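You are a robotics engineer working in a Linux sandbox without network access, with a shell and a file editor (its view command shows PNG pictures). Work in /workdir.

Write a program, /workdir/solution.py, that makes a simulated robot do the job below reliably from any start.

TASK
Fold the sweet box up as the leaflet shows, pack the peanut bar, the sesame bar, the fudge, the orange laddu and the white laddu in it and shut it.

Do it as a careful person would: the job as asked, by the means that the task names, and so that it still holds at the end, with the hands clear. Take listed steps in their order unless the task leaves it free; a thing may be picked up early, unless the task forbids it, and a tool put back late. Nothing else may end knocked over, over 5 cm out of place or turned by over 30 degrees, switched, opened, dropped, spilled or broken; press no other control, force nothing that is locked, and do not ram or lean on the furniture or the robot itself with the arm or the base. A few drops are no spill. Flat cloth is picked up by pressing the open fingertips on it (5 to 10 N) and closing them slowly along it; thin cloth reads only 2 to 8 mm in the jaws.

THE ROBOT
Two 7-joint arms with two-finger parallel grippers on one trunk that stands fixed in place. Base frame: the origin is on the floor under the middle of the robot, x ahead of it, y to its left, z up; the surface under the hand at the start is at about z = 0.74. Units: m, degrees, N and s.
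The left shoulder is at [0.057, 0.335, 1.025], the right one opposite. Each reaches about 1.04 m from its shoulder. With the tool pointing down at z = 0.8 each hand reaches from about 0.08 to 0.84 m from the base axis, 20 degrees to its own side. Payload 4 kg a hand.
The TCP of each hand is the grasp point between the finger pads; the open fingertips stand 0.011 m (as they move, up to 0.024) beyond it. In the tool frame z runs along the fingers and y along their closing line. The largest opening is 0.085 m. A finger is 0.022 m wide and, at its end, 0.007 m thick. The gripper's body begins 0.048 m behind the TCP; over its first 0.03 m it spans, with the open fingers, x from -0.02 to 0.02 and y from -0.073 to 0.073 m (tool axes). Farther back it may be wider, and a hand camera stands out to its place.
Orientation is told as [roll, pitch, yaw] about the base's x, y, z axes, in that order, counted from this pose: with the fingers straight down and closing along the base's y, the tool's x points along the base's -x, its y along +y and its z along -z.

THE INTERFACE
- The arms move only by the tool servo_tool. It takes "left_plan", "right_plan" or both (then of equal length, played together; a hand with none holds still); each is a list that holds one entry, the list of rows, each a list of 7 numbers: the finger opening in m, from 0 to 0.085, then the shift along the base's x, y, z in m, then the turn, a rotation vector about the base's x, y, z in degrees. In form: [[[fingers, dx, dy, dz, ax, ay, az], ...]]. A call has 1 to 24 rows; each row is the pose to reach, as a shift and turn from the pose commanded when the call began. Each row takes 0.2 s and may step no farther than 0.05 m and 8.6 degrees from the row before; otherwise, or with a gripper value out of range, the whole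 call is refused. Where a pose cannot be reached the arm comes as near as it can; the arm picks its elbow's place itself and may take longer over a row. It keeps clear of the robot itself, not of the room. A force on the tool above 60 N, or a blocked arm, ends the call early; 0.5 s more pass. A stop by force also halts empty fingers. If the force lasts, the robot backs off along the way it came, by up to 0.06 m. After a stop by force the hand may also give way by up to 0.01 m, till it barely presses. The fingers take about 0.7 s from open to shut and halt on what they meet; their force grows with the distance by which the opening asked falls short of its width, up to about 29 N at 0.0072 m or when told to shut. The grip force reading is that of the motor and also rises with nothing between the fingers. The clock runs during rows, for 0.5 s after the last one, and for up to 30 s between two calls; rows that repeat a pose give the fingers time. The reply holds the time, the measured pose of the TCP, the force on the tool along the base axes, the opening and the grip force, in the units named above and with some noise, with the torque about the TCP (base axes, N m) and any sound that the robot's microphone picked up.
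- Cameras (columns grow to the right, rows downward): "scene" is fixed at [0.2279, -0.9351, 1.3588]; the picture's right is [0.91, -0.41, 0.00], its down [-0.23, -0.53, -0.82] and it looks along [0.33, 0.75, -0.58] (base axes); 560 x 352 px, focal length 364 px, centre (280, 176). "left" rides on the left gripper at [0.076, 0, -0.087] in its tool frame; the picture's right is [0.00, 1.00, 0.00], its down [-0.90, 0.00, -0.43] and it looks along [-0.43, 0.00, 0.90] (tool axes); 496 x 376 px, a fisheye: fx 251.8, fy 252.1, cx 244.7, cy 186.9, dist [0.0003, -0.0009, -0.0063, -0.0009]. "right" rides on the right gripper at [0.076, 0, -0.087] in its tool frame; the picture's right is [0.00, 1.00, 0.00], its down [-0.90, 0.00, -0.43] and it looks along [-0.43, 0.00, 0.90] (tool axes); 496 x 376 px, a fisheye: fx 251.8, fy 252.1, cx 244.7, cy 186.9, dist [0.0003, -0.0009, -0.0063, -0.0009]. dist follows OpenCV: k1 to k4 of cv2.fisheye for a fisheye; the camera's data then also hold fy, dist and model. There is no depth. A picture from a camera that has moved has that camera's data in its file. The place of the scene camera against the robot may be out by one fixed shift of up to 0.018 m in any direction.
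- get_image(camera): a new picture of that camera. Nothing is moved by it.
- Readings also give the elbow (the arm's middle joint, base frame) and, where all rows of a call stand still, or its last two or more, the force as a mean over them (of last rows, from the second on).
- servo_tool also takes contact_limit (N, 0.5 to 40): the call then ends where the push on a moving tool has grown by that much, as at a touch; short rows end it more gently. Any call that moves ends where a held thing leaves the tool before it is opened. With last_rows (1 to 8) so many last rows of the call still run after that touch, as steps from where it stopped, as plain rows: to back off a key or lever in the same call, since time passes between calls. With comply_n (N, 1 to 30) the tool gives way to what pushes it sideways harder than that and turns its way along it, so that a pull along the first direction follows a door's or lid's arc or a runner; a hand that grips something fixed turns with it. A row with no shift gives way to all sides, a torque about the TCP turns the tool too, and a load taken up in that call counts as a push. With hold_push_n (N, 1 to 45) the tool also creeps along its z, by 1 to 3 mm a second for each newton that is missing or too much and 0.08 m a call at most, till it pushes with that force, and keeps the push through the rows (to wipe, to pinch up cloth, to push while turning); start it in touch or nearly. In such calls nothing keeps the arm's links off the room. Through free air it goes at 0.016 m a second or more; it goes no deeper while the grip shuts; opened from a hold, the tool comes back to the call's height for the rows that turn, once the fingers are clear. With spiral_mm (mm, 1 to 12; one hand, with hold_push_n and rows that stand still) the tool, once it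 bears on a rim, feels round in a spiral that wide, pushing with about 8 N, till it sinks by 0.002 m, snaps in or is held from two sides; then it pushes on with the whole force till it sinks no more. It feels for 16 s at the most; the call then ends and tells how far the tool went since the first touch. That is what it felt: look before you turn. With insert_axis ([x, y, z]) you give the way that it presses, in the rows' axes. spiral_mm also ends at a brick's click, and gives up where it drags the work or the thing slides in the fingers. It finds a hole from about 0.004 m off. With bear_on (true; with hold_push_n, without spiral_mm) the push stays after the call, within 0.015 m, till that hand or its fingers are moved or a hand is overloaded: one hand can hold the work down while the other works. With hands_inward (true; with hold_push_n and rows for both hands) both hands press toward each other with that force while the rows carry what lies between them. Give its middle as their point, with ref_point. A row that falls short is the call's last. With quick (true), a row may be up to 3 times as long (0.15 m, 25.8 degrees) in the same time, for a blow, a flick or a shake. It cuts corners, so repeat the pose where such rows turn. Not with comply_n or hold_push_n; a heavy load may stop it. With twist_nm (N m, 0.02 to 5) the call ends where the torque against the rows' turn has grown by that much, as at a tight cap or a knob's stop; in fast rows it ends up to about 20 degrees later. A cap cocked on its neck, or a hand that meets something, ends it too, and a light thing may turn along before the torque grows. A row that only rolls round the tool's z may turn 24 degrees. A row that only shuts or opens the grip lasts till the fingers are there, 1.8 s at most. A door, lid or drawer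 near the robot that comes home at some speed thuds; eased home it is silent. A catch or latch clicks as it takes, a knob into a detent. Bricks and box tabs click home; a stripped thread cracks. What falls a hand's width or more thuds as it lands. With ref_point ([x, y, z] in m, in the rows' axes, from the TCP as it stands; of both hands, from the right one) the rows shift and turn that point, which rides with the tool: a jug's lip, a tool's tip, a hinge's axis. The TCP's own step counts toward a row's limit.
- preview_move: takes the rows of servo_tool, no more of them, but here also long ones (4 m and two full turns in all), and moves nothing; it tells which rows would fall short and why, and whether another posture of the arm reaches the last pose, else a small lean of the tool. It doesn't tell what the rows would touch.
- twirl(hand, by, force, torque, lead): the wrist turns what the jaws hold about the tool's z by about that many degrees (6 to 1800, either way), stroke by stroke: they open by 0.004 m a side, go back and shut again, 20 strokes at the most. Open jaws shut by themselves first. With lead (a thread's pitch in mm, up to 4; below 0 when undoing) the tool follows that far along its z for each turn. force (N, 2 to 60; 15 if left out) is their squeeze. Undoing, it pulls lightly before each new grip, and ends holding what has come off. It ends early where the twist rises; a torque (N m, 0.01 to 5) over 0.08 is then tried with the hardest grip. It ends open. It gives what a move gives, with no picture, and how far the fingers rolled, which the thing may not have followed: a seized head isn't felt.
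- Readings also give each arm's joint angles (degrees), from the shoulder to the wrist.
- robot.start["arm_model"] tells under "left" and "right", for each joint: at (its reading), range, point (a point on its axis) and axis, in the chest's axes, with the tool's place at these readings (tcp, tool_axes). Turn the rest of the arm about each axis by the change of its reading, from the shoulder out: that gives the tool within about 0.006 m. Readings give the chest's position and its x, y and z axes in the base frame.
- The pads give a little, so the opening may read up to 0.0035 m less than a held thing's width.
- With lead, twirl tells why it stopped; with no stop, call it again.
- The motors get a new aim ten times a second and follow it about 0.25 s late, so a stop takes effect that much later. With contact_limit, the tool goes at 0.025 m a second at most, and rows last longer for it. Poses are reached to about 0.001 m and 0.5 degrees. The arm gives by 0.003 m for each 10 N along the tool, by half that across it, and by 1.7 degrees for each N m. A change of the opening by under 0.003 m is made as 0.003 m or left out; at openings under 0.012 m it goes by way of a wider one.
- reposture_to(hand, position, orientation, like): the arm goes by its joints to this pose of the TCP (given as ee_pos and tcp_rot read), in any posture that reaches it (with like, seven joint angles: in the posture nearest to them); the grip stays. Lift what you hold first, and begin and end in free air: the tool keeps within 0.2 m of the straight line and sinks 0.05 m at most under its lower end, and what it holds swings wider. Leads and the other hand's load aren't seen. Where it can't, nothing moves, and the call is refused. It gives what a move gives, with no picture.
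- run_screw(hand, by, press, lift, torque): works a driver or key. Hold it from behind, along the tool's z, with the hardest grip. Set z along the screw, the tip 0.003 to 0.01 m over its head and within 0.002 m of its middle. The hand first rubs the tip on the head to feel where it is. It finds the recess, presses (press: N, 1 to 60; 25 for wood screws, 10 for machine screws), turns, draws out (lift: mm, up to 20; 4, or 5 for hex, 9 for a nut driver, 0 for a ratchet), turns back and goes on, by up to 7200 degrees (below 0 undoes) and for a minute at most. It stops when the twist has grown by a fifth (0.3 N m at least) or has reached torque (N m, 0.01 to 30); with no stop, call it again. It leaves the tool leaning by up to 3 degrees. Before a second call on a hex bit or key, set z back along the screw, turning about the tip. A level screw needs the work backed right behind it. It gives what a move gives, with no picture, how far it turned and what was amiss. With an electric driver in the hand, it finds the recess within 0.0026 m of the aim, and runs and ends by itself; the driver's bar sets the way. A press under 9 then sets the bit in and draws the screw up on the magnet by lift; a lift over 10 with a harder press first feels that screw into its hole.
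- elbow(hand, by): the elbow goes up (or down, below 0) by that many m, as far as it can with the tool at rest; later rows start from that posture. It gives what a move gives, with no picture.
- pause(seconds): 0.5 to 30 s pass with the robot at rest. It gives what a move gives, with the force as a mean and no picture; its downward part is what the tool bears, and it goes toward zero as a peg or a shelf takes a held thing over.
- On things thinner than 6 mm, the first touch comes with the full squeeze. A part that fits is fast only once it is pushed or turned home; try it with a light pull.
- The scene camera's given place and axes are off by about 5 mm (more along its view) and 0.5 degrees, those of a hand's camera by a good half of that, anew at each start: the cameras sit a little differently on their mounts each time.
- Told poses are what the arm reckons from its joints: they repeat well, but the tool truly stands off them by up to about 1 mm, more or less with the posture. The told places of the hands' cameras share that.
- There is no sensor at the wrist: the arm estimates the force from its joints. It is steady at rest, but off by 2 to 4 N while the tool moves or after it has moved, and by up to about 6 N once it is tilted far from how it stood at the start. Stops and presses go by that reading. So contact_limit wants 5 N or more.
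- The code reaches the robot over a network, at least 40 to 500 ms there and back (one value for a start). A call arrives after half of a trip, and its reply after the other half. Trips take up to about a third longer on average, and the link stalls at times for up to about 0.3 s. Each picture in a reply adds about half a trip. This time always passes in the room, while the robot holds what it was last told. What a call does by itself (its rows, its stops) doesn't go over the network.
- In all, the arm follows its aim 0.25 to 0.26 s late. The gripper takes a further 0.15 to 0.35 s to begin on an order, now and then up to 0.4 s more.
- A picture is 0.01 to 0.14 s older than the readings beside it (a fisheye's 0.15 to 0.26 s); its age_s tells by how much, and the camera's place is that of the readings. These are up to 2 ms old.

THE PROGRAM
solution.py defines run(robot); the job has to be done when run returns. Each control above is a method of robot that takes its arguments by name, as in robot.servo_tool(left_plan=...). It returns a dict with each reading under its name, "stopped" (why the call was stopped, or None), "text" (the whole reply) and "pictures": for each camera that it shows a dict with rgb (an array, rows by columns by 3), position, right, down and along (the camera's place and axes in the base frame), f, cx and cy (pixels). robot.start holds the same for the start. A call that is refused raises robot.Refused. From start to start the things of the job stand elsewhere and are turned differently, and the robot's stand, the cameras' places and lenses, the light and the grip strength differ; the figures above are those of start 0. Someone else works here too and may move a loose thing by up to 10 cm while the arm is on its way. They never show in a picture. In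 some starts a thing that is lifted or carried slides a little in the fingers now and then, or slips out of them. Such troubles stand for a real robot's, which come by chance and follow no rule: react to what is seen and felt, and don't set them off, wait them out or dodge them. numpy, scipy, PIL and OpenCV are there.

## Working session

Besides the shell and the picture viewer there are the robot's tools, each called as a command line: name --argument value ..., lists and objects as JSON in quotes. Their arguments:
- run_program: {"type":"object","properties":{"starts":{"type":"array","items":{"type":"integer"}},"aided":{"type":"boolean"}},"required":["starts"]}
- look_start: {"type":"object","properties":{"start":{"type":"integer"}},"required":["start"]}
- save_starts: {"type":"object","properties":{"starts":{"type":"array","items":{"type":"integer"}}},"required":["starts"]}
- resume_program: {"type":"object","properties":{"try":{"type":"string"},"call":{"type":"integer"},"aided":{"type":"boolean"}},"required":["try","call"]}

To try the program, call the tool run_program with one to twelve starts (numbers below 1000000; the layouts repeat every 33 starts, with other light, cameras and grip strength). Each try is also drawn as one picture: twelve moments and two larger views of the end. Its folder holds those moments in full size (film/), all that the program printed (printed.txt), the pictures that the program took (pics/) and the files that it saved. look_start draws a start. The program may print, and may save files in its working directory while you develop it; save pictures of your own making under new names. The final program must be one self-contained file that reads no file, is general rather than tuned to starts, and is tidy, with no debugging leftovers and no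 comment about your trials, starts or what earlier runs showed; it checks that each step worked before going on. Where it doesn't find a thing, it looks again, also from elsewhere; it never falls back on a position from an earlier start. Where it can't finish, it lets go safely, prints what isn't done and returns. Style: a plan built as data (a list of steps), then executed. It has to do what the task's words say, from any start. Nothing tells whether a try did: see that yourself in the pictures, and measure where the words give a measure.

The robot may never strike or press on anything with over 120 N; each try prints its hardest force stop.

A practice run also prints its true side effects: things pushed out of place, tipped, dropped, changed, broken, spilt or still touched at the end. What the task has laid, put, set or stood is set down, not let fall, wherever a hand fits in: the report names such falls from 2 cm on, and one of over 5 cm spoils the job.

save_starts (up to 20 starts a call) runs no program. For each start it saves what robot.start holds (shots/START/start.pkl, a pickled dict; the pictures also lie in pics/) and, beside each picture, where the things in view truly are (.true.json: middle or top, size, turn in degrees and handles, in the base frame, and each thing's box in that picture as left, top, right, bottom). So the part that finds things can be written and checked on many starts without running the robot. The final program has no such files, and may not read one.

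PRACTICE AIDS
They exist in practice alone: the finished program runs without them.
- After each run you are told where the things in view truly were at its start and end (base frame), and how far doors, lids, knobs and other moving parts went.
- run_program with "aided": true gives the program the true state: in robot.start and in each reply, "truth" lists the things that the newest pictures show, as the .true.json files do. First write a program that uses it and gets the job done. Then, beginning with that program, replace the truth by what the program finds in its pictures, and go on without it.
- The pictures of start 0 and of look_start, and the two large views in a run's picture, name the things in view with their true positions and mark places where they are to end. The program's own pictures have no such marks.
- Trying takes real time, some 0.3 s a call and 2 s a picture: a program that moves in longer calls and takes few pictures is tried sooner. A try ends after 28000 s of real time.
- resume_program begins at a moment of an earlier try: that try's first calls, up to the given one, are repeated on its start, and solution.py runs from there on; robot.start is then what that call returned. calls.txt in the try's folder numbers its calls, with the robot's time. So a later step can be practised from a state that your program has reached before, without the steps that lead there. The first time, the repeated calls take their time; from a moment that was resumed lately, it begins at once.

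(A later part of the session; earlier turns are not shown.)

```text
truly, at the start (base frame, m): sweet box middle [0.568, -0.217, 0.741], turned -159.0 degrees; peanut bar middle [0.634, 0.286, 0.75], turned -169.0 degrees; sweet box inside top [0.568, -0.218, 0.743], turned -159.0 degrees; sesame bar middle [0.444, 0.019, 0.75], turned -172.0 degrees; fudge middle [0.55, 0.127, 0.751], turned 9.0 degrees; orange laddu middle [0.57, 0.056, 0.756], turned 130.0 degrees; white laddu middle [0.436, 0.195, 0.756], turned -82.0 degrees; sweet box front wall middle [0.523, -0.103, 0.741], turned to -0.0 degrees (shut 90.0, open 0.0); sweet box right side middle [0.459, -0.26, 0.741], turned to 0.0 degrees (shut 90.0, open 0.0); sweet box wall top middle [0.512, -0.076, 0.741], turned to -0.0 degrees (shut 90.0, open 0.0); sweet box right front ear middle [0.414, -0.145, 0.741], turned to -0.0 degrees (shut 90.0, open 0.0); sweet box inner wall middle [0.502, -0.05, 0.741], turned to 0.0 degrees (shut 90.0, open 0.0); sweet box left side middle [0.677, -0.174, 0.741], turned to 0.0 degrees (shut 90.0, open 0.0); sweet box left front ear middle [0.632, -0.06, 0.741], turned to -0.0 degrees (shut 90.0, open 0.0); sweet box back wall middle [0.612, -0.331, 0.741], turned to -0.0 degrees (shut 90.0, open 0.0); sweet box right back ear middle [0.503, -0.373, 0.741], turned to 0.0 degrees (shut 90.0, open 0.0)
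truly, at the end (base frame, m): sweet box inside top [0.47, -0.196, 0.743], turned 180.0 degrees; sweet box wall top middle [0.47, -0.101, 0.792], turned to 91.1 degrees (shut 90.0, open 0.0); sweet box front wall middle [0.47, -0.098, 0.767], turned to 89.4 degrees (shut 90.0, open 0.0); sweet box inner wall middle [0.47, -0.105, 0.767], turned to 88.1 degrees (shut 90.0, open 0.0); sweet box lid flap middle [0.47, -0.109, 0.768], turned to 86.1 degrees (shut 90.0, open 0.0); sweet box back wall middle [0.47, -0.292, 0.767], turned to 87.6 degrees (shut 90.0, open 0.0); sweet box lid middle [0.47, -0.202, 0.791], turned to 93.6 degrees (shut 90.0, open 0.0); sweet box right lid wing middle [0.383, -0.198, 0.77], turned to 89.7 degrees (shut 90.0, open 0.0); sweet box right side middle [0.378, -0.194, 0.767], turned to 89.5 degrees (shut 90.0, open 0.0); sweet box left lid wing middle [0.558, -0.199, 0.77], turned to 88.8 degrees (shut 90.0, open 0.0); sweet box left side middle [0.562, -0.195, 0.767], turned to 89.5 degrees (shut 90.0, open 0.0)
truly, parts that move: sweet box front wall turns from 90 (shut) to 0 (open) degrees: -0 at the start, -0 to 91.6 on the way, 89.4 at the end; sweet box right side turns from 90 (shut) to 0 (open) degrees: 0 at the start, 0 to 161.5 on the way, 89.5 at the end; sweet box wall top turns from 90 (shut) to 0 (open) degrees: -0 at the start, -0 to 93.8 on the way, 91.1 at the end; sweet box right front ear turns from 90 (shut) to 0 (open) degrees: -0 at the start, -78.9 to 133.1 on the way, 89.6 at the end; sweet box inner wall turns from 90 (shut) to 0 (open) degrees: 0 at the start, 0 to 121 on the way, 88.1 at the end; sweet box left side turns from 90 (shut) to 0 (open) degrees: 0 at the start, 0 to 161.2 on the way, 89.5 at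 the end; sweet box left front ear turns from 90 (shut) to 0 (open) degrees: -0 at the start, -78.2 to 133.8 on the way, 89.6 at the end; sweet box back wall turns from 90 (shut) to 0 (open) degrees: -0 at the start, -0.5 to 90.5 on the way, 87.6 at the end
The box is folded, packed and shut.

start 150: the program ran to its end; ended at 625 s after 369 calls; force stops 0; side effects: none; picture: runs/099_start150/film.png
truly, at the start (base frame, m): sweet box middle [0.576, -0.185, 0.741], turned 158.0 degrees; peanut bar middle [0.544, 0.265, 0.75], turned -28.0 degrees; sweet box inside top [0.576, -0.187, 0.743], turned 158.0 degrees; sesame bar middle [0.643, 0.257, 0.75], turned 90.0 degrees; fudge middle [0.513, 0.134, 0.751], turned 84.0 degrees; orange laddu middle [0.766, 0.126, 0.756], turned 126.0 degrees; white laddu middle [0.67, 0.107, 0.756], turned -13.0 degrees; sweet box right side middle [0.468, -0.141, 0.741], turned to 0.0 degrees (shut 90.0, open 0.0); sweet box right front ear middle [0.514, -0.027, 0.741], turned to -0.0 degrees (shut 90.0, open 0.0); sweet box right back ear middle [0.422, -0.254, 0.741], turned to 0.0 degrees (shut 90.0, open 0.0); sweet box front wall middle [0.622, -0.072, 0.741], turned to -0.0 degrees (shut 90.0, open 0.0); sweet box back wall middle [0.53, -0.298, 0.741], turned to -0.0 degrees (shut 90.0, open 0.0); sweet box wall top middle [0.633, -0.045, 0.741], turned to -0.0 degrees (shut 90.0, open 0.0); sweet box inner wall middle [0.644, -0.019, 0.741], turned to -0.0 degrees (shut 90.0, open 0.0); sweet box right lid wing middle [0.385, -0.369, 0.741], turned to 0.0 degrees (shut 90.0, open 0.0); sweet box left side middle [0.685, -0.229, 0.741], turned to 0.0 degrees (shut 90.0, open 0.0)
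truly, at the end (base frame, m): sweet box inside top [0.521, -0.15, 0.743], turned 180.0 degrees; sweet box wall top middle [0.522, -0.055, 0.793], turned to 89.1 degrees (shut 90.0, open 0.0); sweet box front wall middle [0.522, -0.052, 0.767], turned to 89.4 degrees (shut 90.0, open 0.0); sweet box lid flap middle [0.522, -0.064, 0.77], turned to 86.8 degrees (shut 90.0, open 0.0); sweet box inner wall middle [0.522, -0.059, 0.768], turned to 90.1 degrees (shut 90.0, open 0.0); sweet box back wall middle [0.521, -0.246, 0.767], turned to 87.5 degrees (shut 90.0, open 0.0); sweet box lid middle [0.521, -0.156, 0.792], turned to 92.9 degrees (shut 90.0, open 0.0); sweet box right lid wing middle [0.434, -0.152, 0.772], turned to 89.8 degrees (shut 90.0, open 0.0); sweet box right side middle [0.43, -0.148, 0.767], turned to 89.3 degrees (shut 90.0, open 0.0); sweet box left lid wing middle [0.609, -0.153, 0.772], turned to 89.5 degrees (shut 90.0, open 0.0); sweet box left side middle [0.613, -0.149, 0.767], turned to 89.3 degrees (shut 90.0, open 0.0); leaflet middle [0.954, -0.235, 0.873], turned -104.0 degrees
truly, parts that move: sweet box right side turns from 90 (shut) to 0 (open) degrees: 0 at the start, 0 to 161.4 on the way, 89.3 at the end; sweet box right front ear turns from 90 (shut) to 0 (open) degrees: -0 at the start, -77.4 to 132.4 on the way, 89.6 at the end; sweet box right back ear turns from 90 (shut) to 0 (open) degrees: 0 at the start, -77.3 to 172 on the way, 89.5 at the end; sweet box front wall turns from 90 (shut) to 0 (open) degrees: -0 at the start, -0 to 91.8 on the way, 89.4 at the end; sweet box back wall turns from 90 (shut) to 0 (open) degrees: -0 at the start, -0.8 to 90.5 on the way, 87.5 at the end; sweet box wall top turns from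 90 (shut) to 0 (open) degrees: -0 at the start, -0 to 91.6 on the way, 89.1 at the end; sweet box inner wall turns from 90 (shut) to 0 (open) degrees: -0 at the start, -0 to 120.7 on the way, 90.1 at the end; sweet box right lid wing turns from 90 (shut) to 0 (open) degrees: 0 at the start, 0 to 167.4 on the way, 89.8 at the end
The box is folded, packed and shut.

start 151: the program ran to its end; ended at 745 s after 387 calls; force stops 0; side effects: wj fudge broken; picture: runs/099_start151/film.png
truly, at the start (base frame, m): sweet box middle [0.613, -0.16, 0.741], turned 179.0 degrees; peanut bar middle [0.688, 0.139, 0.75], turned -86.0 degrees; sweet box inside top [0.613, -0.162, 0.743], turned 179.0 degrees; sesame bar middle [0.655, 0.297, 0.75], turned -92.0 degrees; fudge middle [0.493, 0.278, 0.751], turned 94.0 degrees; orange laddu middle [0.519, 0.138, 0.756], turned 178.0 degrees; white laddu middle [0.795, 0.105, 0.756], turned 117.0 degrees; sweet box right side middle [0.496, -0.158, 0.741], turned to 0.0 degrees (shut 90.0, open 0.0); sweet box right front ear middle [0.498, -0.036, 0.741], turned to -0.0 degrees (shut 90.0, open 0.0); sweet box right back ear middle [0.495, -0.28, 0.741], turned to 0.0 degrees (shut 90.0, open 0.0); sweet box front wall middle [0.615, -0.038, 0.741], turned to -0.0 degrees (shut 90.0, open 0.0); sweet box wall top middle [0.615, -0.009, 0.741], turned to -0.0 degrees (shut 90.0, open 0.0); sweet box inner wall middle [0.616, 0.02, 0.741], turned to 0.0 degrees (shut 90.0, open 0.0); sweet box back wall middle [0.612, -0.282, 0.741], turned to -0.0 degrees (shut 90.0, open 0.0); sweet box right lid wing middle [0.503, -0.401, 0.741], turned to 0.0 degrees (shut 90.0, open 0.0); sweet box left side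 middle [0.73, -0.162, 0.741], turned to 0.0 degrees (shut 90.0, open 0.0)
truly, at the end (base frame, m): sweet box middle [0.515, -0.149, 0.741], turned 179.0 degrees; peanut bar middle [0.544, -0.184, 0.753], turned 179.0 degrees; sweet box inside top [0.515, -0.151, 0.743], turned 179.0 degrees; sesame bar middle [0.484, -0.183, 0.753], turned 179.0 degrees; fudge middle [0.496, 0.278, 0.751], turned 91.0 degrees; orange laddu middle [0.519, 0.138, 0.756], turned 178.0 degrees; white laddu middle [0.795, 0.105, 0.756], turned 117.0 degrees; sweet box lid flap middle [0.511, -0.46, 0.869], turned to 43.6 degrees (shut 90.0, open 0.0); sweet box right lid wing middle [0.427, -0.365, 0.827], turned to 96.9 degrees (shut 90.0, open 0.0); sweet box left lid wing middle [0.599, -0.367, 0.827], turned to 90.0 degrees (shut 90.0, open 0.0); sweet box lid middle [0.512, -0.372, 0.808], turned to -0.8 degrees (shut 90.0, open 0.0); sweet box wall top middle [0.516, -0.055, 0.792], turned to 93.3 degrees (shut 90.0, open 0.0); sweet box front wall middle [0.516, -0.052, 0.767], turned to 89.5 degrees (shut 90.0, open 0.0); sweet box inner wall middle [0.516, -0.059, 0.767], turned to 85.9 degrees (shut 90.0, open 0.0); sweet box back wall middle [0.513, -0.268, 0.754], turned to 28.1 degrees (shut 90.0, open 0.0); sweet box left front ear middle [0.578, -0.056, 0.767], turned to 89.6 degrees (shut 90.0, open 0.0)
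truly, parts that move: sweet box right side turns from 90 (shut) to 0 (open) degrees: 0 at the start, 0 to 161.7 on the way, 89.7 at the end; sweet box right front ear turns from 90 (shut) to 0 (open) degrees: -0 at the start, -78.9 to 133.6 on the way, 89.6 at the end; sweet box right back ear turns from 90 (shut) to 0 (open) degrees: 0 at the start, -78.9 to 172 on the way, 90 at the end; sweet box front wall turns from 90 (shut) to 0 (open) degrees: -0 at the start, -0 to 91.7 on the way, 89.5 at the end; sweet box wall top turns from 90 (shut) to 0 (open) degrees: -0 at the start, -0 to 96.2 on the way, 93.3 at the end; sweet box inner wall turns from 90 (shut) to 0 (open) degrees: 0 at the start, 0 to 109.8 on the way, 85.9 at the end; sweet box back wall turns from 90 (shut) to 0 (open) degrees: -0 at the start, -0.3 to 28.1 on the way, 28.1 at the end; sweet box right lid wing turns from 90 (shut) to 0 (open) degrees: 0 at the start, 0 to 172 on the way, 96.9 at the end
pack the fudge: the fingers get no gentle hold
pack the fudge: the fingers get no gentle hold
pack the fudge: the fingers get no gentle hold
pack the fudge: the fingers get no gentle hold
Not done: pack the fudge; pack the orange laddu; pack the white laddu; shut the lid

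start 152: the program ran to its end; ended at 683 s after 412 calls; force stops 0; side effects: none; picture: runs/099_start152/film.png
truly, at the start (base frame, m): sweet box middle [0.599, -0.271, 0.741], turned 170.0 degrees; peanut bar middle [0.577, 0.024, 0.75], turned -92.0 degrees; sweet box inside top [0.598, -0.273, 0.743], turned 170.0 degrees; sesame bar middle [0.807, -0.012, 0.75], turned 16.0 degrees; fudge middle [0.459, 0.102, 0.751], turned 53.0 degrees; orange laddu middle [0.705, -0.027, 0.756], turned 117.0 degrees; white laddu middle [0.427, -0.076, 0.756], turned 117.0 degrees; sweet box right side middle [0.483, -0.25, 0.741], turned to 0.0 degrees (shut 90.0, open 0.0); sweet box back wall middle [0.577, -0.391, 0.741], turned to -0.0 degrees (shut 90.0, open 0.0); sweet box right back ear middle [0.462, -0.37, 0.741], turned to 0.0 degrees (shut 90.0, open 0.0); sweet box left side middle [0.714, -0.292, 0.741], turned to 0.0 degrees (shut 90.0, open 0.0); sweet box front wall middle [0.621, -0.151, 0.741], turned to -0.0 degrees (shut 90.0, open 0.0); sweet box left back ear middle [0.692, -0.412, 0.741], turned to 0.0 degrees (shut 90.0, open 0.0); sweet box right front ear middle [0.506, -0.129, 0.741], turned to -0.0 degrees (shut 90.0, open 0.0); sweet box lid middle [0.555, -0.506, 0.741], turned to 0.0 degrees (shut 90.0, open 0.0); sweet box right lid wing middle [0.449, -0.49, 0.741], turned to 0.0 degrees (shut 90.0, open 0.0)
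truly, at the end (base frame, m): sweet box inside top [0.467, -0.193, 0.743], turned 179.0 degrees; sweet box wall top middle [0.468, -0.098, 0.793], turned to 89.1 degrees (shut 90.0, open 0.0); sweet box front wall middle [0.468, -0.095, 0.767], turned to 89.4 degrees (shut 90.0, open 0.0); sweet box inner wall middle [0.468, -0.102, 0.768], turned to 90.1 degrees (shut 90.0, open 0.0); sweet box lid flap middle [0.468, -0.107, 0.769], turned to 86.5 degrees (shut 90.0, open 0.0); sweet box back wall middle [0.466, -0.289, 0.767], turned to 87.6 degrees (shut 90.0, open 0.0); sweet box lid middle [0.467, -0.199, 0.791], turned to 93.3 degrees (shut 90.0, open 0.0); sweet box right lid wing middle [0.382, -0.195, 0.771], turned to 94.5 degrees (shut 90.0, open 0.0); sweet box right side middle [0.375, -0.191, 0.767], turned to 89.4 degrees (shut 90.0, open 0.0); sweet box left lid wing middle [0.554, -0.196, 0.771], turned to 89.4 degrees (shut 90.0, open 0.0); sweet box left side middle [0.559, -0.193, 0.767], turned to 89.4 degrees (shut 90.0, open 0.0); leaflet middle [0.864, -0.384, 0.873], turned -92.0 degrees
truly, parts that move: sweet box right side turns from 90 (shut) to 0 (open) degrees: 0 at the start, 0 to 161.7 on the way, 89.4 at the end; sweet box back wall turns from 90 (shut) to 0 (open) degrees: -0 at the start, -1 to 90.5 on the way, 87.6 at the end; sweet box right back ear turns from 90 (shut) to 0 (open) degrees: 0 at the start, -78.9 to 172 on the way, 89.5 at the end; sweet box left side turns from 90 (shut) to 0 (open) degrees: 0 at the start, 0 to 160.9 on the way, 89.4 at the end; sweet box front wall turns from 90 (shut) to 0 (open) degrees: -0 at the start, -0 to 91.8 on the way, 89.4 at the end; sweet box left back ear turns from 90 (shut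) to 0 (open) degrees: 0 at the start, -77.2 to 172 on the way, 89.5 at the end; sweet box right front ear turns from 90 (shut) to 0 (open) degrees: -0 at the start, -78.9 to 133.6 on the way, 89.6 at the end; sweet box lid turns from 90 (shut) to 0 (open) degrees: 0 at the start, -2 to 93.3 on the way, 93.3 at the end
The box is folded, packed and shut.

start 153: the program ran to its end; ended at 580 s after 370 calls; force stops 0; side effects: none; picture: runs/099_start153/film.png
truly, at the start (base frame, m): sweet box middle [0.594, -0.14, 0.741], turned 131.0 degrees; peanut bar middle [0.78, 0.169, 0.75], turned 46.0 degrees; sweet box inside top [0.593, -0.141, 0.743], turned 131.0 degrees; sesame bar middle [0.502, 0.25, 0.75], turned 156.0 degrees; fudge middle [0.434, 0.093, 0.751], turned 69.0 degrees; orange laddu middle [0.594, 0.306, 0.756], turned 30.0 degrees; white laddu middle [0.585, 0.12, 0.756], turned 88.0 degrees; sweet box right back ear middle [0.426, -0.133, 0.741], turned to 0.0 degrees (shut 90.0, open 0.0); sweet box back wall middle [0.503, -0.221, 0.741], turned to -0.0 degrees (shut 90.0, open 0.0); sweet box right lid wing middle [0.341, -0.22, 0.741], turned to 0.0 degrees (shut 90.0, open 0.0); sweet box lid middle [0.415, -0.298, 0.741], turned to -0.0 degrees (shut 90.0, open 0.0); sweet box right side middle [0.517, -0.052, 0.741], turned to 0.0 degrees (shut 90.0, open 0.0); sweet box left back ear middle [0.58, -0.308, 0.741], turned to 0.0 degrees (shut 90.0, open 0.0); sweet box left lid wing middle [0.483, -0.381, 0.741], turned to 0.0 degrees (shut 90.0, open 0.0); sweet box lid flap middle [0.33, -0.372, 0.741], turned to -0.0 degrees (shut 90.0, open 0.0); sweet box left side middle [0.672, -0.228, 0.741],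 turned to -0.0 degrees (shut 90.0, open 0.0)
truly, at the end (base frame, m): sweet box inside top [0.47, -0.201, 0.743], turned 179.0 degrees; sweet box wall top middle [0.471, -0.106, 0.792], turned to 92.5 degrees (shut 90.0, open 0.0); sweet box front wall middle [0.471, -0.103, 0.767], turned to 89.4 degrees (shut 90.0, open 0.0); sweet box inner wall middle [0.471, -0.11, 0.767], turned to 86.7 degrees (shut 90.0, open 0.0); sweet box lid flap middle [0.471, -0.114, 0.768], turned to 86.2 degrees (shut 90.0, open 0.0); sweet box back wall middle [0.469, -0.297, 0.767], turned to 87.6 degrees (shut 90.0, open 0.0); sweet box lid middle [0.47, -0.207, 0.791], turned to 93.5 degrees (shut 90.0, open 0.0); sweet box right lid wing middle [0.383, -0.203, 0.771], turned to 89.6 degrees (shut 90.0, open 0.0); sweet box right side middle [0.379, -0.199, 0.767], turned to 89.6 degrees (shut 90.0, open 0.0); sweet box left lid wing middle [0.558, -0.205, 0.771], turned to 89.3 degrees (shut 90.0, open 0.0); sweet box left side middle [0.562, -0.201, 0.767], turned to 89.6 degrees (shut 90.0, open 0.0)
truly, parts that move: sweet box right back ear turns from 90 (shut) to 0 (open) degrees: 0 at the start, -77.9 to 172 on the way, 89.4 at the end; sweet box back wall turns from 90 (shut) to 0 (open) degrees: -0 at the start, -1 to 90.5 on the way, 87.6 at the end; sweet box right lid wing turns from 90 (shut) to 0 (open) degrees: 0 at the start, 0 to 166.8 on the way, 89.6 at the end; sweet box lid turns from 90 (shut) to 0 (open) degrees: -0 at the start, -1.9 to 93.5 on the way, 93.5 at the end; sweet box right side turns from 90 (shut) to 0 (open) degrees: 0 at the start, 0 to 161.5 on the way, 89.6 at the end; sweet box left back ear turns from 90 (shut) to 0 (open) degrees: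 0 at the start, -78.4 to 172 on the way, 89.4 at the end; sweet box left lid wing turns from 90 (shut) to 0 (open) degrees: 0 at the start, 0 to 172 on the way, 89.3 at the end; sweet box lid flap turns from 90 (shut) to 0 (open) degrees: -0 at the start, -0 to 112.8 on the way, 86.2 at the end
The box is folded, packed and shut.

start 154: the program ran to its end; ended at 620 s after 362 calls; force stops 0; side effects: none; picture: runs/099_start154/film.png
truly, at the start (base frame, m): sweet box middle [0.602, -0.109, 0.741], turned -165.0 degrees; peanut bar middle [0.631, 0.142, 0.75], turned 43.0 degrees; sweet box inside top [0.603, -0.111, 0.743], turned -165.0 degrees; sesame bar middle [0.72, 0.31, 0.75], turned 173.0 degrees; fudge middle [0.504, 0.187, 0.751], turned 77.0 degrees; orange laddu middle [0.538, 0.31, 0.756], turned 45.0 degrees; white laddu middle [0.434, 0.142, 0.756], turned -86.0 degrees; sweet box right side middle [0.489, -0.14, 0.741], turned to 0.0 degrees (shut 90.0, open 0.0); sweet box right front ear middle [0.457, -0.022, 0.741], turned to -0.0 degrees (shut 90.0, open 0.0); sweet box right back ear middle [0.522, -0.258, 0.741], turned to 0.0 degrees (shut 90.0, open 0.0); sweet box front wall middle [0.57, 0.009, 0.741], turned to -0.0 degrees (shut 90.0, open 0.0); sweet box wall top middle [0.563, 0.036, 0.741], turned to -0.0 degrees (shut 90.0, open 0.0); sweet box inner wall middle [0.555, 0.064, 0.741], turned to 0.0 degrees (shut 90.0, open 0.0); sweet box back wall middle [0.635, -0.227, 0.741], turned to -0.0 degrees (shut 90.0, open 0.0); sweet box left side middle [0.716, -0.079, 0.741], turned to 0.0 degrees (shut 90.0, open 0.0); sweet box right lid wing middle [0.563, -0.372, 0.741], turned to 0.0 degrees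 (shut 90.0, open 0.0)
truly, at the end (base frame, m): sweet box inside top [0.471, -0.2, 0.743], turned 179.0 degrees; sweet box wall top middle [0.472, -0.105, 0.792], turned to 92.1 degrees (shut 90.0, open 0.0); sweet box front wall middle [0.472, -0.102, 0.767], turned to 89.4 degrees (shut 90.0, open 0.0); sweet box inner wall middle [0.472, -0.109, 0.767], turned to 87.1 degrees (shut 90.0, open 0.0); sweet box lid flap middle [0.472, -0.114, 0.768], turned to 86.3 degrees (shut 90.0, open 0.0); sweet box back wall middle [0.47, -0.296, 0.767], turned to 87.6 degrees (shut 90.0, open 0.0); sweet box lid middle [0.471, -0.206, 0.791], turned to 93.4 degrees (shut 90.0, open 0.0); sweet box right lid wing middle [0.384, -0.202, 0.771], turned to 90.4 degrees (shut 90.0, open 0.0); sweet box right side middle [0.379, -0.198, 0.767], turned to 89.6 degrees (shut 90.0, open 0.0); sweet box left lid wing middle [0.558, -0.204, 0.771], turned to 89.4 degrees (shut 90.0, open 0.0); sweet box left side middle [0.563, -0.2, 0.767], turned to 89.6 degrees (shut 90.0, open 0.0)
truly, parts that move: sweet box right side turns from 90 (shut) to 0 (open) degrees: 0 at the start, 0 to 161.7 on the way, 89.6 at the end; sweet box right front ear turns from 90 (shut) to 0 (open) degrees: -0 at the start, -78.9 to 132.7 on the way, 89.6 at the end; sweet box right back ear turns from 90 (shut) to 0 (open) degrees: 0 at the start, -78.9 to 172 on the way, 89.4 at the end; sweet box front wall turns from 90 (shut) to 0 (open) degrees: -0 at the start, -0 to 91.4 on the way, 89.4 at the end; sweet box wall top turns from 90 (shut) to 0 (open) degrees: -0 at the start, -0 to 93.9 on the way, 92.1 at the end; sweet box inner wall turns from 90 (shut) to 0 (open) degrees: 0 at the start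, 0 to 113 on the way, 87.1 at the end; sweet box back wall turns from 90 (shut) to 0 (open) degrees: -0 at the start, -1.1 to 90.5 on the way, 87.6 at the end; sweet box left side turns from 90 (shut) to 0 (open) degrees: 0 at the start, 0 to 161.1 on the way, 89.6 at the end
The box is folded, packed and shut.

start 155: the program ran to its end; ended at 857 s after 422 calls; force stops 0; side effects: none; picture: runs/099_start155/film.png
truly, at the start (base frame, m): sweet box middle [0.66, -0.255, 0.741], turned 152.0 degrees; peanut bar middle [0.747, 0.037, 0.75], turned -31.0 degrees; sweet box inside top [0.659, -0.257, 0.743], turned 152.0 degrees; sesame bar middle [0.76, 0.195, 0.75], turned -120.0 degrees; fudge middle [0.532, -0.028, 0.751], turned -119.0 degrees; orange laddu middle [0.657, 0.158, 0.756], turned -72.0 degrees; white laddu middle [0.66, 0.021, 0.756], turned -109.0 degrees; sweet box right back ear middle [0.5, -0.309, 0.741], turned to 0.0 degrees (shut 90.0, open 0.0); sweet box back wall middle [0.603, -0.364, 0.741], turned to -0.0 degrees (shut 90.0, open 0.0); sweet box right side middle [0.556, -0.201, 0.741], turned to 0.0 degrees (shut 90.0, open 0.0); sweet box right lid wing middle [0.452, -0.42, 0.741], turned to 0.0 degrees (shut 90.0, open 0.0); sweet box lid middle [0.549, -0.467, 0.741], turned to 0.0 degrees (shut 90.0, open 0.0); sweet box left back ear middle [0.707, -0.418, 0.741], turned to 0.0 degrees (shut 90.0, open 0.0); sweet box left lid wing middle [0.642, -0.52, 0.741], turned to 0.0 degrees (shut 90.0, open 0.0); sweet box left side middle [0.764, -0.31, 0.741], turned to 0.0 degrees (shut 90.0, open 0.0); sweet box right front ear middle [0.613, -0.093, 0.741], turned to -0.0 degrees (shut 90.0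, open 0.0)
truly, at the end (base frame, m): sweet box inside top [0.566, -0.108, 0.743], turned -180.0 degrees; sweet box wall top middle [0.566, -0.013, 0.793], turned to 90.2 degrees (shut 90.0, open 0.0); sweet box front wall middle [0.566, -0.009, 0.767], turned to 89.4 degrees (shut 90.0, open 0.0); sweet box inner wall middle [0.566, -0.017, 0.767], turned to 89.1 degrees (shut 90.0, open 0.0); sweet box lid flap middle [0.566, -0.021, 0.767], turned to 87.6 degrees (shut 90.0, open 0.0); sweet box back wall middle [0.567, -0.203, 0.767], turned to 88.9 degrees (shut 90.0, open 0.0); sweet box left front ear middle [0.629, -0.013, 0.767], turned to 89.6 degrees (shut 90.0, open 0.0); sweet box lid middle [0.566, -0.112, 0.79], turned to 92.4 degrees (shut 90.0, open 0.0); sweet box right lid wing middle [0.481, -0.109, 0.77], turned to 95.2 degrees (shut 90.0, open 0.0); sweet box right side middle [0.475, -0.106, 0.767], turned to 89.4 degrees (shut 90.0, open 0.0); sweet box left lid wing middle [0.653, -0.109, 0.77], turned to 90.5 degrees (shut 90.0, open 0.0); sweet box left side middle [0.658, -0.106, 0.767], turned to 89.4 degrees (shut 90.0, open 0.0); leaflet middle [1.009, -0.302, 0.873], turned -80.0 degrees
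truly, parts that move: sweet box right back ear turns from 90 (shut) to 0 (open) degrees: 0 at the start, -78.9 to 172 on the way, 89.5 at the end; sweet box back wall turns from 90 (shut) to 0 (open) degrees: -0 at the start, -1.2 to 90.5 on the way, 88.9 at the end; sweet box right side turns from 90 (shut) to 0 (open) degrees: 0 at the start, 0 to 161.4 on the way, 89.4 at the end; sweet box right lid wing turns from 90 (shut) to 0 (open) degrees: 0 at the start, 0 to 172 on the way, 95.2 at the end; sweet box lid turns from 90 (shut) to 0 (open) degrees: 0 at the start, -1.5 to 92.4 on the way, 92.4 at the end; sweet box left back ear turns from 90 (shut) to 0 (open) degrees: 0 at the start, -57.5 to 172 on the way, 89.6 at the end; sweet box left lid wing turns from 90 (shut) to 0 (open) degrees: 0 at the start, 0 to 172 on the way, 90.5 at the end; sweet box left side turns from 90 (shut) to 0 (open) degrees: 0 at the start, 0 to 155.9 on the way, 89.4 at the end
The box is folded, packed and shut.

start 156: the program ran to its end; ended at 732 s after 403 calls; force stops 0; side effects: none; picture: runs/099_start156/film.png
truly, at the start (base frame, m): sweet box middle [0.647, -0.104, 0.741], turned -153.0 degrees; peanut bar middle [0.57, 0.208, 0.75], turned 105.0 degrees; sweet box inside top [0.648, -0.105, 0.743], turned -153.0 degrees; sesame bar middle [0.524, 0.118, 0.75], turned -106.0 degrees; fudge middle [0.552, 0.305, 0.751], turned 145.0 degrees; orange laddu middle [0.721, 0.168, 0.756], turned -2.0 degrees; white laddu middle [0.681, 0.273, 0.756], turned 124.0 degrees; sweet box right front ear middle [0.487, -0.048, 0.741], turned to -0.0 degrees (shut 90.0, open 0.0); sweet box right side middle [0.543, -0.157, 0.741], turned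 to 0.0 degrees (shut 90.0, open 0.0); sweet box inner wall middle [0.566, 0.056, 0.741], turned to 0.0 degrees (shut 90.0, open 0.0); sweet box front wall middle [0.592, 0.005, 0.741], turned to -0.0 degrees (shut 90.0, open 0.0); sweet box wall top middle [0.579, 0.031, 0.741], turned to -0.0 degrees (shut 90.0, open 0.0); sweet box right back ear middle [0.598, -0.265, 0.741], turned to 0.0 degrees (shut 90.0, open 0.0); sweet box left front ear middle [0.696, 0.059, 0.741], turned to -0.0 degrees (shut 90.0, open 0.0); sweet box back wall middle [0.703, -0.212, 0.741], turned to -0.0 degrees (shut 90.0, open 0.0); sweet box left side middle [0.752, -0.05, 0.741], turned to 0.0 degrees (shut 90.0, open 0.0)
truly, at the end (base frame, m): sweet box inside top [0.567, -0.106, 0.743], turned 180.0 degrees; sweet box wall top middle [0.567, -0.011, 0.793], turned to 86.5 degrees (shut 90.0, open 0.0); sweet box front wall middle [0.567, -0.008, 0.767], turned to 89.4 degrees (shut 90.0, open 0.0); sweet box inner wall middle [0.567, -0.015, 0.768], turned to 92.7 degrees (shut 90.0, open 0.0); sweet box lid flap middle [0.567, -0.019, 0.768], turned to 86.5 degrees (shut 90.0, open 0.0); sweet box back wall middle [0.567, -0.202, 0.767], turned to 87.6 degrees (shut 90.0, open 0.0); sweet box lid middle [0.567, -0.112, 0.791], turned to 93.3 degrees (shut 90.0, open 0.0); sweet box right lid wing middle [0.482, -0.108, 0.771], turned to 94.2 degrees (shut 90.0, open 0.0); sweet box right side middle [0.475, -0.104, 0.767], turned to 89.4 degrees (shut 90.0, open 0.0); sweet box left lid wing middle [0.654, -0.109, 0.771], turned to 90.8 degrees (shut 90.0, open 0.0); sweet box left side middle [0.659, -0.105, 0.767], turned to 89.4 degrees (shut 90.0, open 0.0); leaflet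 middle [0.983, -0.04, 0.873], turned -77.0 degrees
truly, parts that move: sweet box right front ear turns from 90 (shut) to 0 (open) degrees: -0 at the start, -78.1 to 133.3 on the way, 89.6 at the end; sweet box right side turns from 90 (shut) to 0 (open) degrees: 0 at the start, 0 to 161.4 on the way, 89.4 at the end; sweet box inner wall turns from 90 (shut) to 0 (open) degrees: 0 at the start, 0 to 121.3 on the way, 92.7 at the end; sweet box front wall turns from 90 (shut) to 0 (open) degrees: -0 at the start, -0 to 91.8 on the way, 89.4 at the end; sweet box wall top turns from 90 (shut) to 0 (open) degrees: -0 at the start, -0 to 90.6 on the way, 86.5 at the end; sweet box right back ear turns from 90 (shut) to 0 (open) degrees: 0 at the start, -78 to 172 on the way, 89.8 at the end; sweet box left front ear turns from 90 (shut) to 0 (open) degrees: -0 at the start, -78 to 134.7 on the way, 89.6 at the end; sweet box back wall turns from 90 (shut) to 0 (open) degrees: -0 at the start, -1.8 to 90.5 on the way, 87.6 at the end
lift the lid off the table: the flap isn't between the fingers
pack the sesame bar: the sesame bar has been moved
The box is folded, packed and shut.

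start 157: the program ran to its end; ended at 760 s after 415 calls; force stops 0; side effects: none; picture: runs/099_start157/film.png
truly, at the start (base frame, m): sweet box middle [0.649, -0.227, 0.741], turned -180.0 degrees; peanut bar middle [0.791, 0.273, 0.75], turned 2.0 degrees; sweet box inside top [0.649, -0.228, 0.743], turned -180.0 degrees; sesame bar middle [0.796, 0.085, 0.75], turned 179.0 degrees; fudge middle [0.968, 0.068, 0.751], turned -98.0 degrees; orange laddu middle [0.728, 0.105, 0.756], turned -65.0 degrees; white laddu middle [0.714, 0.24, 0.756], turned 57.0 degrees; sweet box right front ear middle [0.531, -0.105, 0.741], turned to -0.0 degrees (shut 90.0, open 0.0); sweet box right side middle [0.532, -0.227, 0.741], turned to 0.0 degrees (shut 90.0, open 0.0); sweet box front wall middle [0.648, -0.104, 0.741], turned to -0.0 degrees (shut 90.0, open 0.0); sweet box wall top middle [0.648, -0.075, 0.741], turned to -0.0 degrees (shut 90.0, open 0.0); sweet box inner wall middle [0.648, -0.047, 0.741], turned to 0.0 degrees (shut 90.0, open 0.0); sweet box right back ear middle [0.533, -0.349, 0.741], turned to 0.0 degrees (shut 90.0, open 0.0); sweet box back wall middle [0.65, -0.349, 0.741], turned to -0.0 degrees (shut 90.0, open 0.0); sweet box left front ear middle [0.765, -0.103, 0.741], turned to -0.0 degrees (shut 90.0, open 0.0); sweet box left side middle [0.766, -0.226, 0.741], turned to 0.0 degrees (shut 90.0, open 0.0)
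truly, at the end (base frame, m): sweet box inside top [0.584, -0.081, 0.743], turned 179.0 degrees; sweet box wall top middle [0.586, 0.014, 0.793], turned to 87.6 degrees (shut 90.0, open 0.0); sweet box front wall middle [0.586, 0.018, 0.767], turned to 89.4 degrees (shut 90.0, open 0.0); sweet box inner wall middle [0.586, 0.011, 0.768], turned to 91.6 degrees (shut 90.0, open 0.0); sweet box lid flap middle [0.586, 0.007, 0.768], turned to 88.3 degrees (shut 90.0, open 0.0); sweet box back wall middle [0.583, -0.176, 0.767], turned to 89.2 degrees (shut 90.0, open 0.0); sweet box lid middle [0.584, -0.085, 0.791], turned to 91.8 degrees (shut 90.0, open 0.0); sweet box right side middle [0.493, -0.078, 0.767], turned to 89.3 degrees (shut 90.0, open 0.0); sweet box left lid wing middle [0.671, -0.083, 0.771], turned to 89.9 degrees (shut 90.0, open 0.0); sweet box left side middle [0.676, -0.08, 0.767], turned to 89.3 degrees (shut 90.0, open 0.0)
truly, parts that move: sweet box right front ear turns from 90 (shut) to 0 (open) degrees: -0 at the start, -78.9 to 132.5 on the way, 89.6 at the end; sweet box right side turns from 90 (shut) to 0 (open) degrees: 0 at the start, 0 to 161.4 on the way, 89.3 at the end; sweet box front wall turns from 90 (shut) to 0 (open) degrees: -0 at the start, -0 to 92.1 on the way, 89.4 at the end; sweet box wall top turns from 90 (shut) to 0 (open) degrees: -0 at the start, -0 to 90.5 on the way, 87.6 at the end; sweet box inner wall turns from 90 (shut) to 0 (open) degrees: 0 at the start, 0 to 120.8 on the way, 91.6 at the end; sweet box right back ear turns from 90 (shut) to 0 (open) degrees: 0 at the start, -78.9 to 172 on the way, 89.5 at the end; sweet box back wall turns from 90 (shut) to 0 (open) degrees: -0 at the start,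 -1.2 to 90.5 on the way, 89.2 at the end; sweet box left front ear turns from 90 (shut) to 0 (open) degrees: -0 at the start, -71.3 to 131.6 on the way, 89.6 at the end
The box is folded, packed and shut.
```

```bash
cd /workdir && grep -n "def close_on" -A 62 src/f_pack.py; grep -n "def carry" -A 50 src/f_pack.py | head -90; grep -n "^SWEETS" -B3 -A 12 src/c_sweets.py; tail -95 runs/099_start151/calls.txt | awk '{printf "%s:%s:%s ", $1,$2,substr($4,1,1)}'
```

```text
338:    def close_on(self, sweet, pick):
339-        """Closes the fingers until they just bear on a sweet. Returns the opening asked."""
340-        sway = abs(pick[4:6] @ heading(pick[3] + 90))
341-        for squeeze in SQUEEZES[sweet.shape]:
342-            opening = sweet.width - squeeze - sway / 25
343-            self.move(left=[pick] * 2 + [shifted(pick, opening=opening)] * 4)
344-            pads_give = self.arms.measured("left")[6] < sweet.width - 0.15
345-            if (0.9 if pads_give else 2.2) < self.arms.grip_force("left") < 8 + sway / 3:
346-                return opening
347-        raise Trouble("the fingers get no gentle hold")
348-
349-    def carry(self, name, grasp):
350-        """Picks a sweet up, carries it no higher than need be and sets it down; if the way is barred, puts it back."""
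351-        pick, put, goal = grasp
352-        sweet = SWEETS[name]
353-        self.travel(left=shifted(pick, z=36))
354-        behind_wall = self.is_over_tray(pick, BY_THE_WALL)
355-        require(behind_wall or self.sees(name), f"the {name} has been moved")
356-        require(not self.arms.move({"left": [pick]}, 12, contact_limit=8), f"the fingers came down on the {name}")
357-        grip = self.close_on(sweet, pick)
358-        path = [shifted(q, z=70 if self.is_over_tray(q, sweet.length / 2 + BY_THE_WALL) else 42, opening=grip)
359-                for q in spaced(pick, put, 30)]
360-        if self.arms.move({"left": [path[0], *path, path[-1]] + [shifted(put, z=30, opening=grip)] * 2}, 35):
361-            put, goal = pick, self.sweets[name]
362-            self.travel(left=shifted(pick, z=30, opening=grip))
363-        self.sweets[name] = goal
364-        held = self.is_in_hand(name, 30)
365-        if held:
366-            self.arms.move({"left": [shifted(put, z=0.5, opening=grip)]}, 12, contact_limit=8)
367-        down = shifted(self.arms.aim["left"], opening=put[6])
368-        self.move(25, left=[down] * 3 + [at_height(down, 60), shifted(at_height(down, TRAVEL_Z), opening=OPEN)])
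369-        if not (held and self.sees(name)):
370-            self.trail = list(spaced(pick[:2], put[:2], 120))
371-            self.find_again(name)
372-        require(held, f"the {name} has slipped out of the fingers")
373-        require(np.linalg.norm((self.sweets[name] - grasp.goal)[:2]) < 13, f"the {name} hasn't arrived")
374-
375-    def lay_flat(self, name):
376-        """Takes a tipped sweet to a free spot, and there lowers it about its foot or tips it off its edge."""
377-        sweet, place = SWEETS[name], self.sweets[name]
378-        axes, foot = frame_of(sweet, place)
379-        self.trail = [place[:2]]
380-        spot = self.sure_spot(name)
381-        on_edge = abs(axes[0, 2]) > 0.8
382-        across, rising = axes[[2, 0] if on_edge else [0, 1]]
383-        rising *= np.sign(rising[2])
384-        held = sweet._replace(width=sweet.height, length=sweet.width) if on_edge else sweet
385-        yaw, lever = (bearing(across) + 45) % 180 + 45, held.length - 23
386-        pick = pose(*(foot + axes[2] * sweet.height / 2 + rising * (lever - held.length / 2)), yaw,
387-                    opening=held.width + 22)
388-        self.travel(120, left=shifted(pick, z=45))
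389-        require(not self.arms.move({"left": [pick]}, 12, contact_limit=8), f"the fingers came down on the {name}")
390-        grip = self.close_on(held, pick)
391-        if on_edge:
392-            put, onward = pose(*(spot + 30 * across[:2]), lever + 2, yaw, opening=grip), -across[:2]
393-            laying = [put] * 2 + [shifted(put, opening=45)] * 3 + [shifted(put, z=13, opening=45)]
394-            laying.append(shifted(put, *(60 * onward), 13, OPEN))
395-        else:
396-            onward = heading(yaw) * np.sign((rising - axes[2] / 5)[:2] @ heading(yaw))
397-            laying = [pose(*(spot + onward * (lever * cos(a) - held.length / 2)), lever * sin(a) + 6 * cos(a), yaw,
398-                           opening=grip) for a in sweep(90, 0, 10)]
399-            laying += [laying[-1]] + [shifted(laying[-1], opening=pick[6])] * 4
400-        self.travel(pick[2] + 65, left=shifted(laying[0], z=15))
349:    def carry(self, name, grasp):
350-        """Picks a sweet up, carries it no higher than need be and sets it down; if the way is barred, puts it back."""
351-        pick, put, goal = grasp
352-        sweet = SWEETS[name]
353-        self.travel(left=shifted(pick, z=36))
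354-        behind_wall = self.is_over_tray(pick, BY_THE_WALL)
355-        require(behind_wall or self.sees(name), f"the {name} has been moved")
356-        require(not self.arms.move({"left": [pick]}, 12, contact_limit=8), f"the fingers came down on the {name}")
357-        grip = self.close_on(sweet, pick)
358-        path = [shifted(q, z=70 if self.is_over_tray(q, sweet.length / 2 + BY_THE_WALL) else 42, opening=grip)
359-                for q in spaced(pick, put, 30)]
360-        if self.arms.move({"left": [path[0], *path, path[-1]] + [shifted(put, z=30, opening=grip)] * 2}, 35):
361-            put, goal = pick, self.sweets[name]
362-            self.travel(left=shifted(pick, z=30, opening=grip))
363-        self.sweets[name] = goal
364-        held = self.is_in_hand(name, 30)
365-        if held:
366-            self.arms.move({"left": [shifted(put, z=0.5, opening=grip)]}, 12, contact_limit=8)
367-        down = shifted(self.arms.aim["left"], opening=put[6])
368-        self.move(25, left=[down] * 3 + [at_height(down, 60), shifted(at_height(down, TRAVEL_Z), opening=OPEN)])
369-        if not (held and self.sees(name)):
370-            self.trail = list(spaced(pick[:2], put[:2], 120))
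371-            self.find_again(name)
372-        require(held, f"the {name} has slipped out of the fingers")
373-        require(np.linalg.norm((self.sweets[name] - grasp.goal)[:2]) < 13, f"the {name} hasn't arrived")
374-
375-    def lay_flat(self, name):
376-        """Takes a tipped sweet to a free spot, and there lowers it about its foot or tips it off its edge."""
377-        sweet, place = SWEETS[name], self.sweets[name]
378-        axes, foot = frame_of(sweet, place)
379-        self.trail = [place[:2]]
380-        spot = self.sure_spot(name)
381-        on_edge = abs(axes[0, 2]) > 0.8
382-        across, rising = axes[[2, 0] if on_edge else [0, 1]]
383-        rising *= np.sign(rising[2])
384-        held = sweet._replace(width=sweet.height, length=sweet.width) if on_edge else sweet
385-        yaw, lever = (bearing(across) + 45) % 180 + 45, held.length - 23
386-        pick = pose(*(foot + axes[2] * sweet.height / 2 + rising * (lever - held.length / 2)), yaw,
387-                    opening=held.width + 22)
388-        self.travel(120, left=shifted(pick, z=45))
389-        require(not self.arms.move({"left": [pick]}, 12, contact_limit=8), f"the fingers came down on the {name}")
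390-        grip = self.close_on(held, pick)
391-        if on_edge:
392-            put, onward = pose(*(spot + 30 * across[:2]), lever + 2, yaw, opening=grip), -across[:2]
393-            laying = [put] * 2 + [shifted(put, opening=45)] * 3 + [shifted(put, z=13, opening=45)]
394-            laying.append(shifted(put, *(60 * onward), 13, OPEN))
395-        else:
396-            onward = heading(yaw) * np.sign((rising - axes[2] / 5)[:2] @ heading(yaw))
397-            laying = [pose(*(spot + onward * (lever * cos(a) - held.length / 2)), lever * sin(a) + 6 * cos(a), yaw,
398-                           opening=grip) for a in sweep(90, 0, 10)]
399-            laying += [laying[-1]] + [shifted(laying[-1], opening=pick[6])] * 4
--
472:def carry_out(job, step):
473-    """Tries a step until its checks pass, letting go and looking anew in between."""
474-    for attempt in range(ATTEMPTS):
475-        try:
476-            job.take_stock(attempt > 0)
477-            step.action(job, *step.arguments)
478-            return True
479-        except (Trouble, job.robot.Refused, ValueError, IndexError, cv2.error) as trouble:
480-            print(f"{step.what}: {trouble}")
481-            job.let_go()
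482-    return False
483-
484-
485-def run(robot):
486-    job = Job(robot)
487-    for number, step in enumerate(PLAN):
488-        if not carry_out(job, step):
489-            print("Not done: " + "; ".join(rest.what for rest in PLAN[number:]))
490-            return
491-    print("The box is folded, packed and shut.")
3-# A sweet's place is (x, y, yaw, pitch, roll). Its width lies along the yaw; only a fall pitches or rolls it.
4-# `slot` is its x, y and yaw in the box.
5-Sweet = namedtuple("Sweet", "shape width length height colour slot")
6:SWEETS = {
7-    "peanut bar": Sweet("bar", 40, 90, 20, (220, 151, 99), (30, -36, 0)),
8-    "sesame bar": Sweet("bar", 40, 90, 20, (245, 212, 167), (-30, -36, 0)),
9-    "fudge": Sweet("square", 44, 44, 22, (170, 198, 105), (0, 48, 0)),
10-    "orange laddu": Sweet("ball", 41, 41, 33, (243, 157, 58), (-54, 43, 90)),
11-    "white laddu": Sweet("ball", 41, 41, 33, (242, 218, 200), (54, 43, 90)),
12-}
13-SYMMETRY = {"bar": 180, "square": 90, "ball": 15}
14-# The pitches and rolls in which a fallen sweet may come to rest.
15-TIPPED = {"bar": [(pitch, 0) for pitch in (-75, -60, -45, -30, 30, 45, 60, 75, 90)] + [(0, -90), (0, 90), (0, 180)],
16-          "square": [(-60, 0), (60, 0), (0, -90), (0, 90)],
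17-          "ball": []}
18-LABEL, LETTERING, STRIPE, CUP = (225, 220, 215), (185, 175, 168), (200, 75, 70), (60, 30, 25)
293:547.4:s 294:547.8:g 295:550.2:s 296:552.8:s 297:553.1:g 298:557.4:s 299:557.8:g 300:558.4:g 301:562.0:s 302:562.3:g 303:567.2:s 304:567.7:g 305:570.4:s 306:573.2:s 307:574.5:s 308:577.0:s 309:579.2:s 310:581.4:s 311:583.5:s 312:585.6:s 313:587.8:s 314:590.0:s 315:592.1:s 316:594.3:s 317:596.4:s 318:599.3:s 319:603.6:s 320:604.0:g 321:604.6:g 322:608.6:s 323:609.0:g 324:609.6:g 325:613.2:s 326:613.7:g 327:618.7:s 328:619.1:g 329:621.9:s 330:624.0:s 331:626.0:s 332:628.1:s 333:630.3:s 334:632.4:s 335:634.5:s 336:636.6:s 337:638.7:s 338:640.8:s 339:642.9:s 340:645.0:s 341:648.0:s 342:652.3:s 343:652.7:g 344:653.3:g 345:657.2:s 346:657.6:g 347:658.2:g 348:661.8:s 349:662.1:g 350:666.9:s 351:667.4:g 352:670.0:s 353:672.1:s 354:674.2:s 355:676.4:s 356:678.4:s 357:680.6:s 358:682.8:s 359:684.9:s 360:687.0:s 361:689.1:s 362:691.1:s 363:693.2:s 364:696.1:s 365:700.6:s 366:700.9:g 367:701.5:g 368:705.5:s 369:705.9:g 370:706.5:g 371:710.3:s 372:710.6:g 373:715.7:s 374:716.1:g 375:718.9:s 376:721.0:s 377:723.1:s 378:725.3:s 379:727.3:s 380:729.5:s 381:731.6:s 382:733.7:s 383:735.8:s 384:737.9:s 385:740.0:s 386:742.2:s 387:745.3:s 
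```

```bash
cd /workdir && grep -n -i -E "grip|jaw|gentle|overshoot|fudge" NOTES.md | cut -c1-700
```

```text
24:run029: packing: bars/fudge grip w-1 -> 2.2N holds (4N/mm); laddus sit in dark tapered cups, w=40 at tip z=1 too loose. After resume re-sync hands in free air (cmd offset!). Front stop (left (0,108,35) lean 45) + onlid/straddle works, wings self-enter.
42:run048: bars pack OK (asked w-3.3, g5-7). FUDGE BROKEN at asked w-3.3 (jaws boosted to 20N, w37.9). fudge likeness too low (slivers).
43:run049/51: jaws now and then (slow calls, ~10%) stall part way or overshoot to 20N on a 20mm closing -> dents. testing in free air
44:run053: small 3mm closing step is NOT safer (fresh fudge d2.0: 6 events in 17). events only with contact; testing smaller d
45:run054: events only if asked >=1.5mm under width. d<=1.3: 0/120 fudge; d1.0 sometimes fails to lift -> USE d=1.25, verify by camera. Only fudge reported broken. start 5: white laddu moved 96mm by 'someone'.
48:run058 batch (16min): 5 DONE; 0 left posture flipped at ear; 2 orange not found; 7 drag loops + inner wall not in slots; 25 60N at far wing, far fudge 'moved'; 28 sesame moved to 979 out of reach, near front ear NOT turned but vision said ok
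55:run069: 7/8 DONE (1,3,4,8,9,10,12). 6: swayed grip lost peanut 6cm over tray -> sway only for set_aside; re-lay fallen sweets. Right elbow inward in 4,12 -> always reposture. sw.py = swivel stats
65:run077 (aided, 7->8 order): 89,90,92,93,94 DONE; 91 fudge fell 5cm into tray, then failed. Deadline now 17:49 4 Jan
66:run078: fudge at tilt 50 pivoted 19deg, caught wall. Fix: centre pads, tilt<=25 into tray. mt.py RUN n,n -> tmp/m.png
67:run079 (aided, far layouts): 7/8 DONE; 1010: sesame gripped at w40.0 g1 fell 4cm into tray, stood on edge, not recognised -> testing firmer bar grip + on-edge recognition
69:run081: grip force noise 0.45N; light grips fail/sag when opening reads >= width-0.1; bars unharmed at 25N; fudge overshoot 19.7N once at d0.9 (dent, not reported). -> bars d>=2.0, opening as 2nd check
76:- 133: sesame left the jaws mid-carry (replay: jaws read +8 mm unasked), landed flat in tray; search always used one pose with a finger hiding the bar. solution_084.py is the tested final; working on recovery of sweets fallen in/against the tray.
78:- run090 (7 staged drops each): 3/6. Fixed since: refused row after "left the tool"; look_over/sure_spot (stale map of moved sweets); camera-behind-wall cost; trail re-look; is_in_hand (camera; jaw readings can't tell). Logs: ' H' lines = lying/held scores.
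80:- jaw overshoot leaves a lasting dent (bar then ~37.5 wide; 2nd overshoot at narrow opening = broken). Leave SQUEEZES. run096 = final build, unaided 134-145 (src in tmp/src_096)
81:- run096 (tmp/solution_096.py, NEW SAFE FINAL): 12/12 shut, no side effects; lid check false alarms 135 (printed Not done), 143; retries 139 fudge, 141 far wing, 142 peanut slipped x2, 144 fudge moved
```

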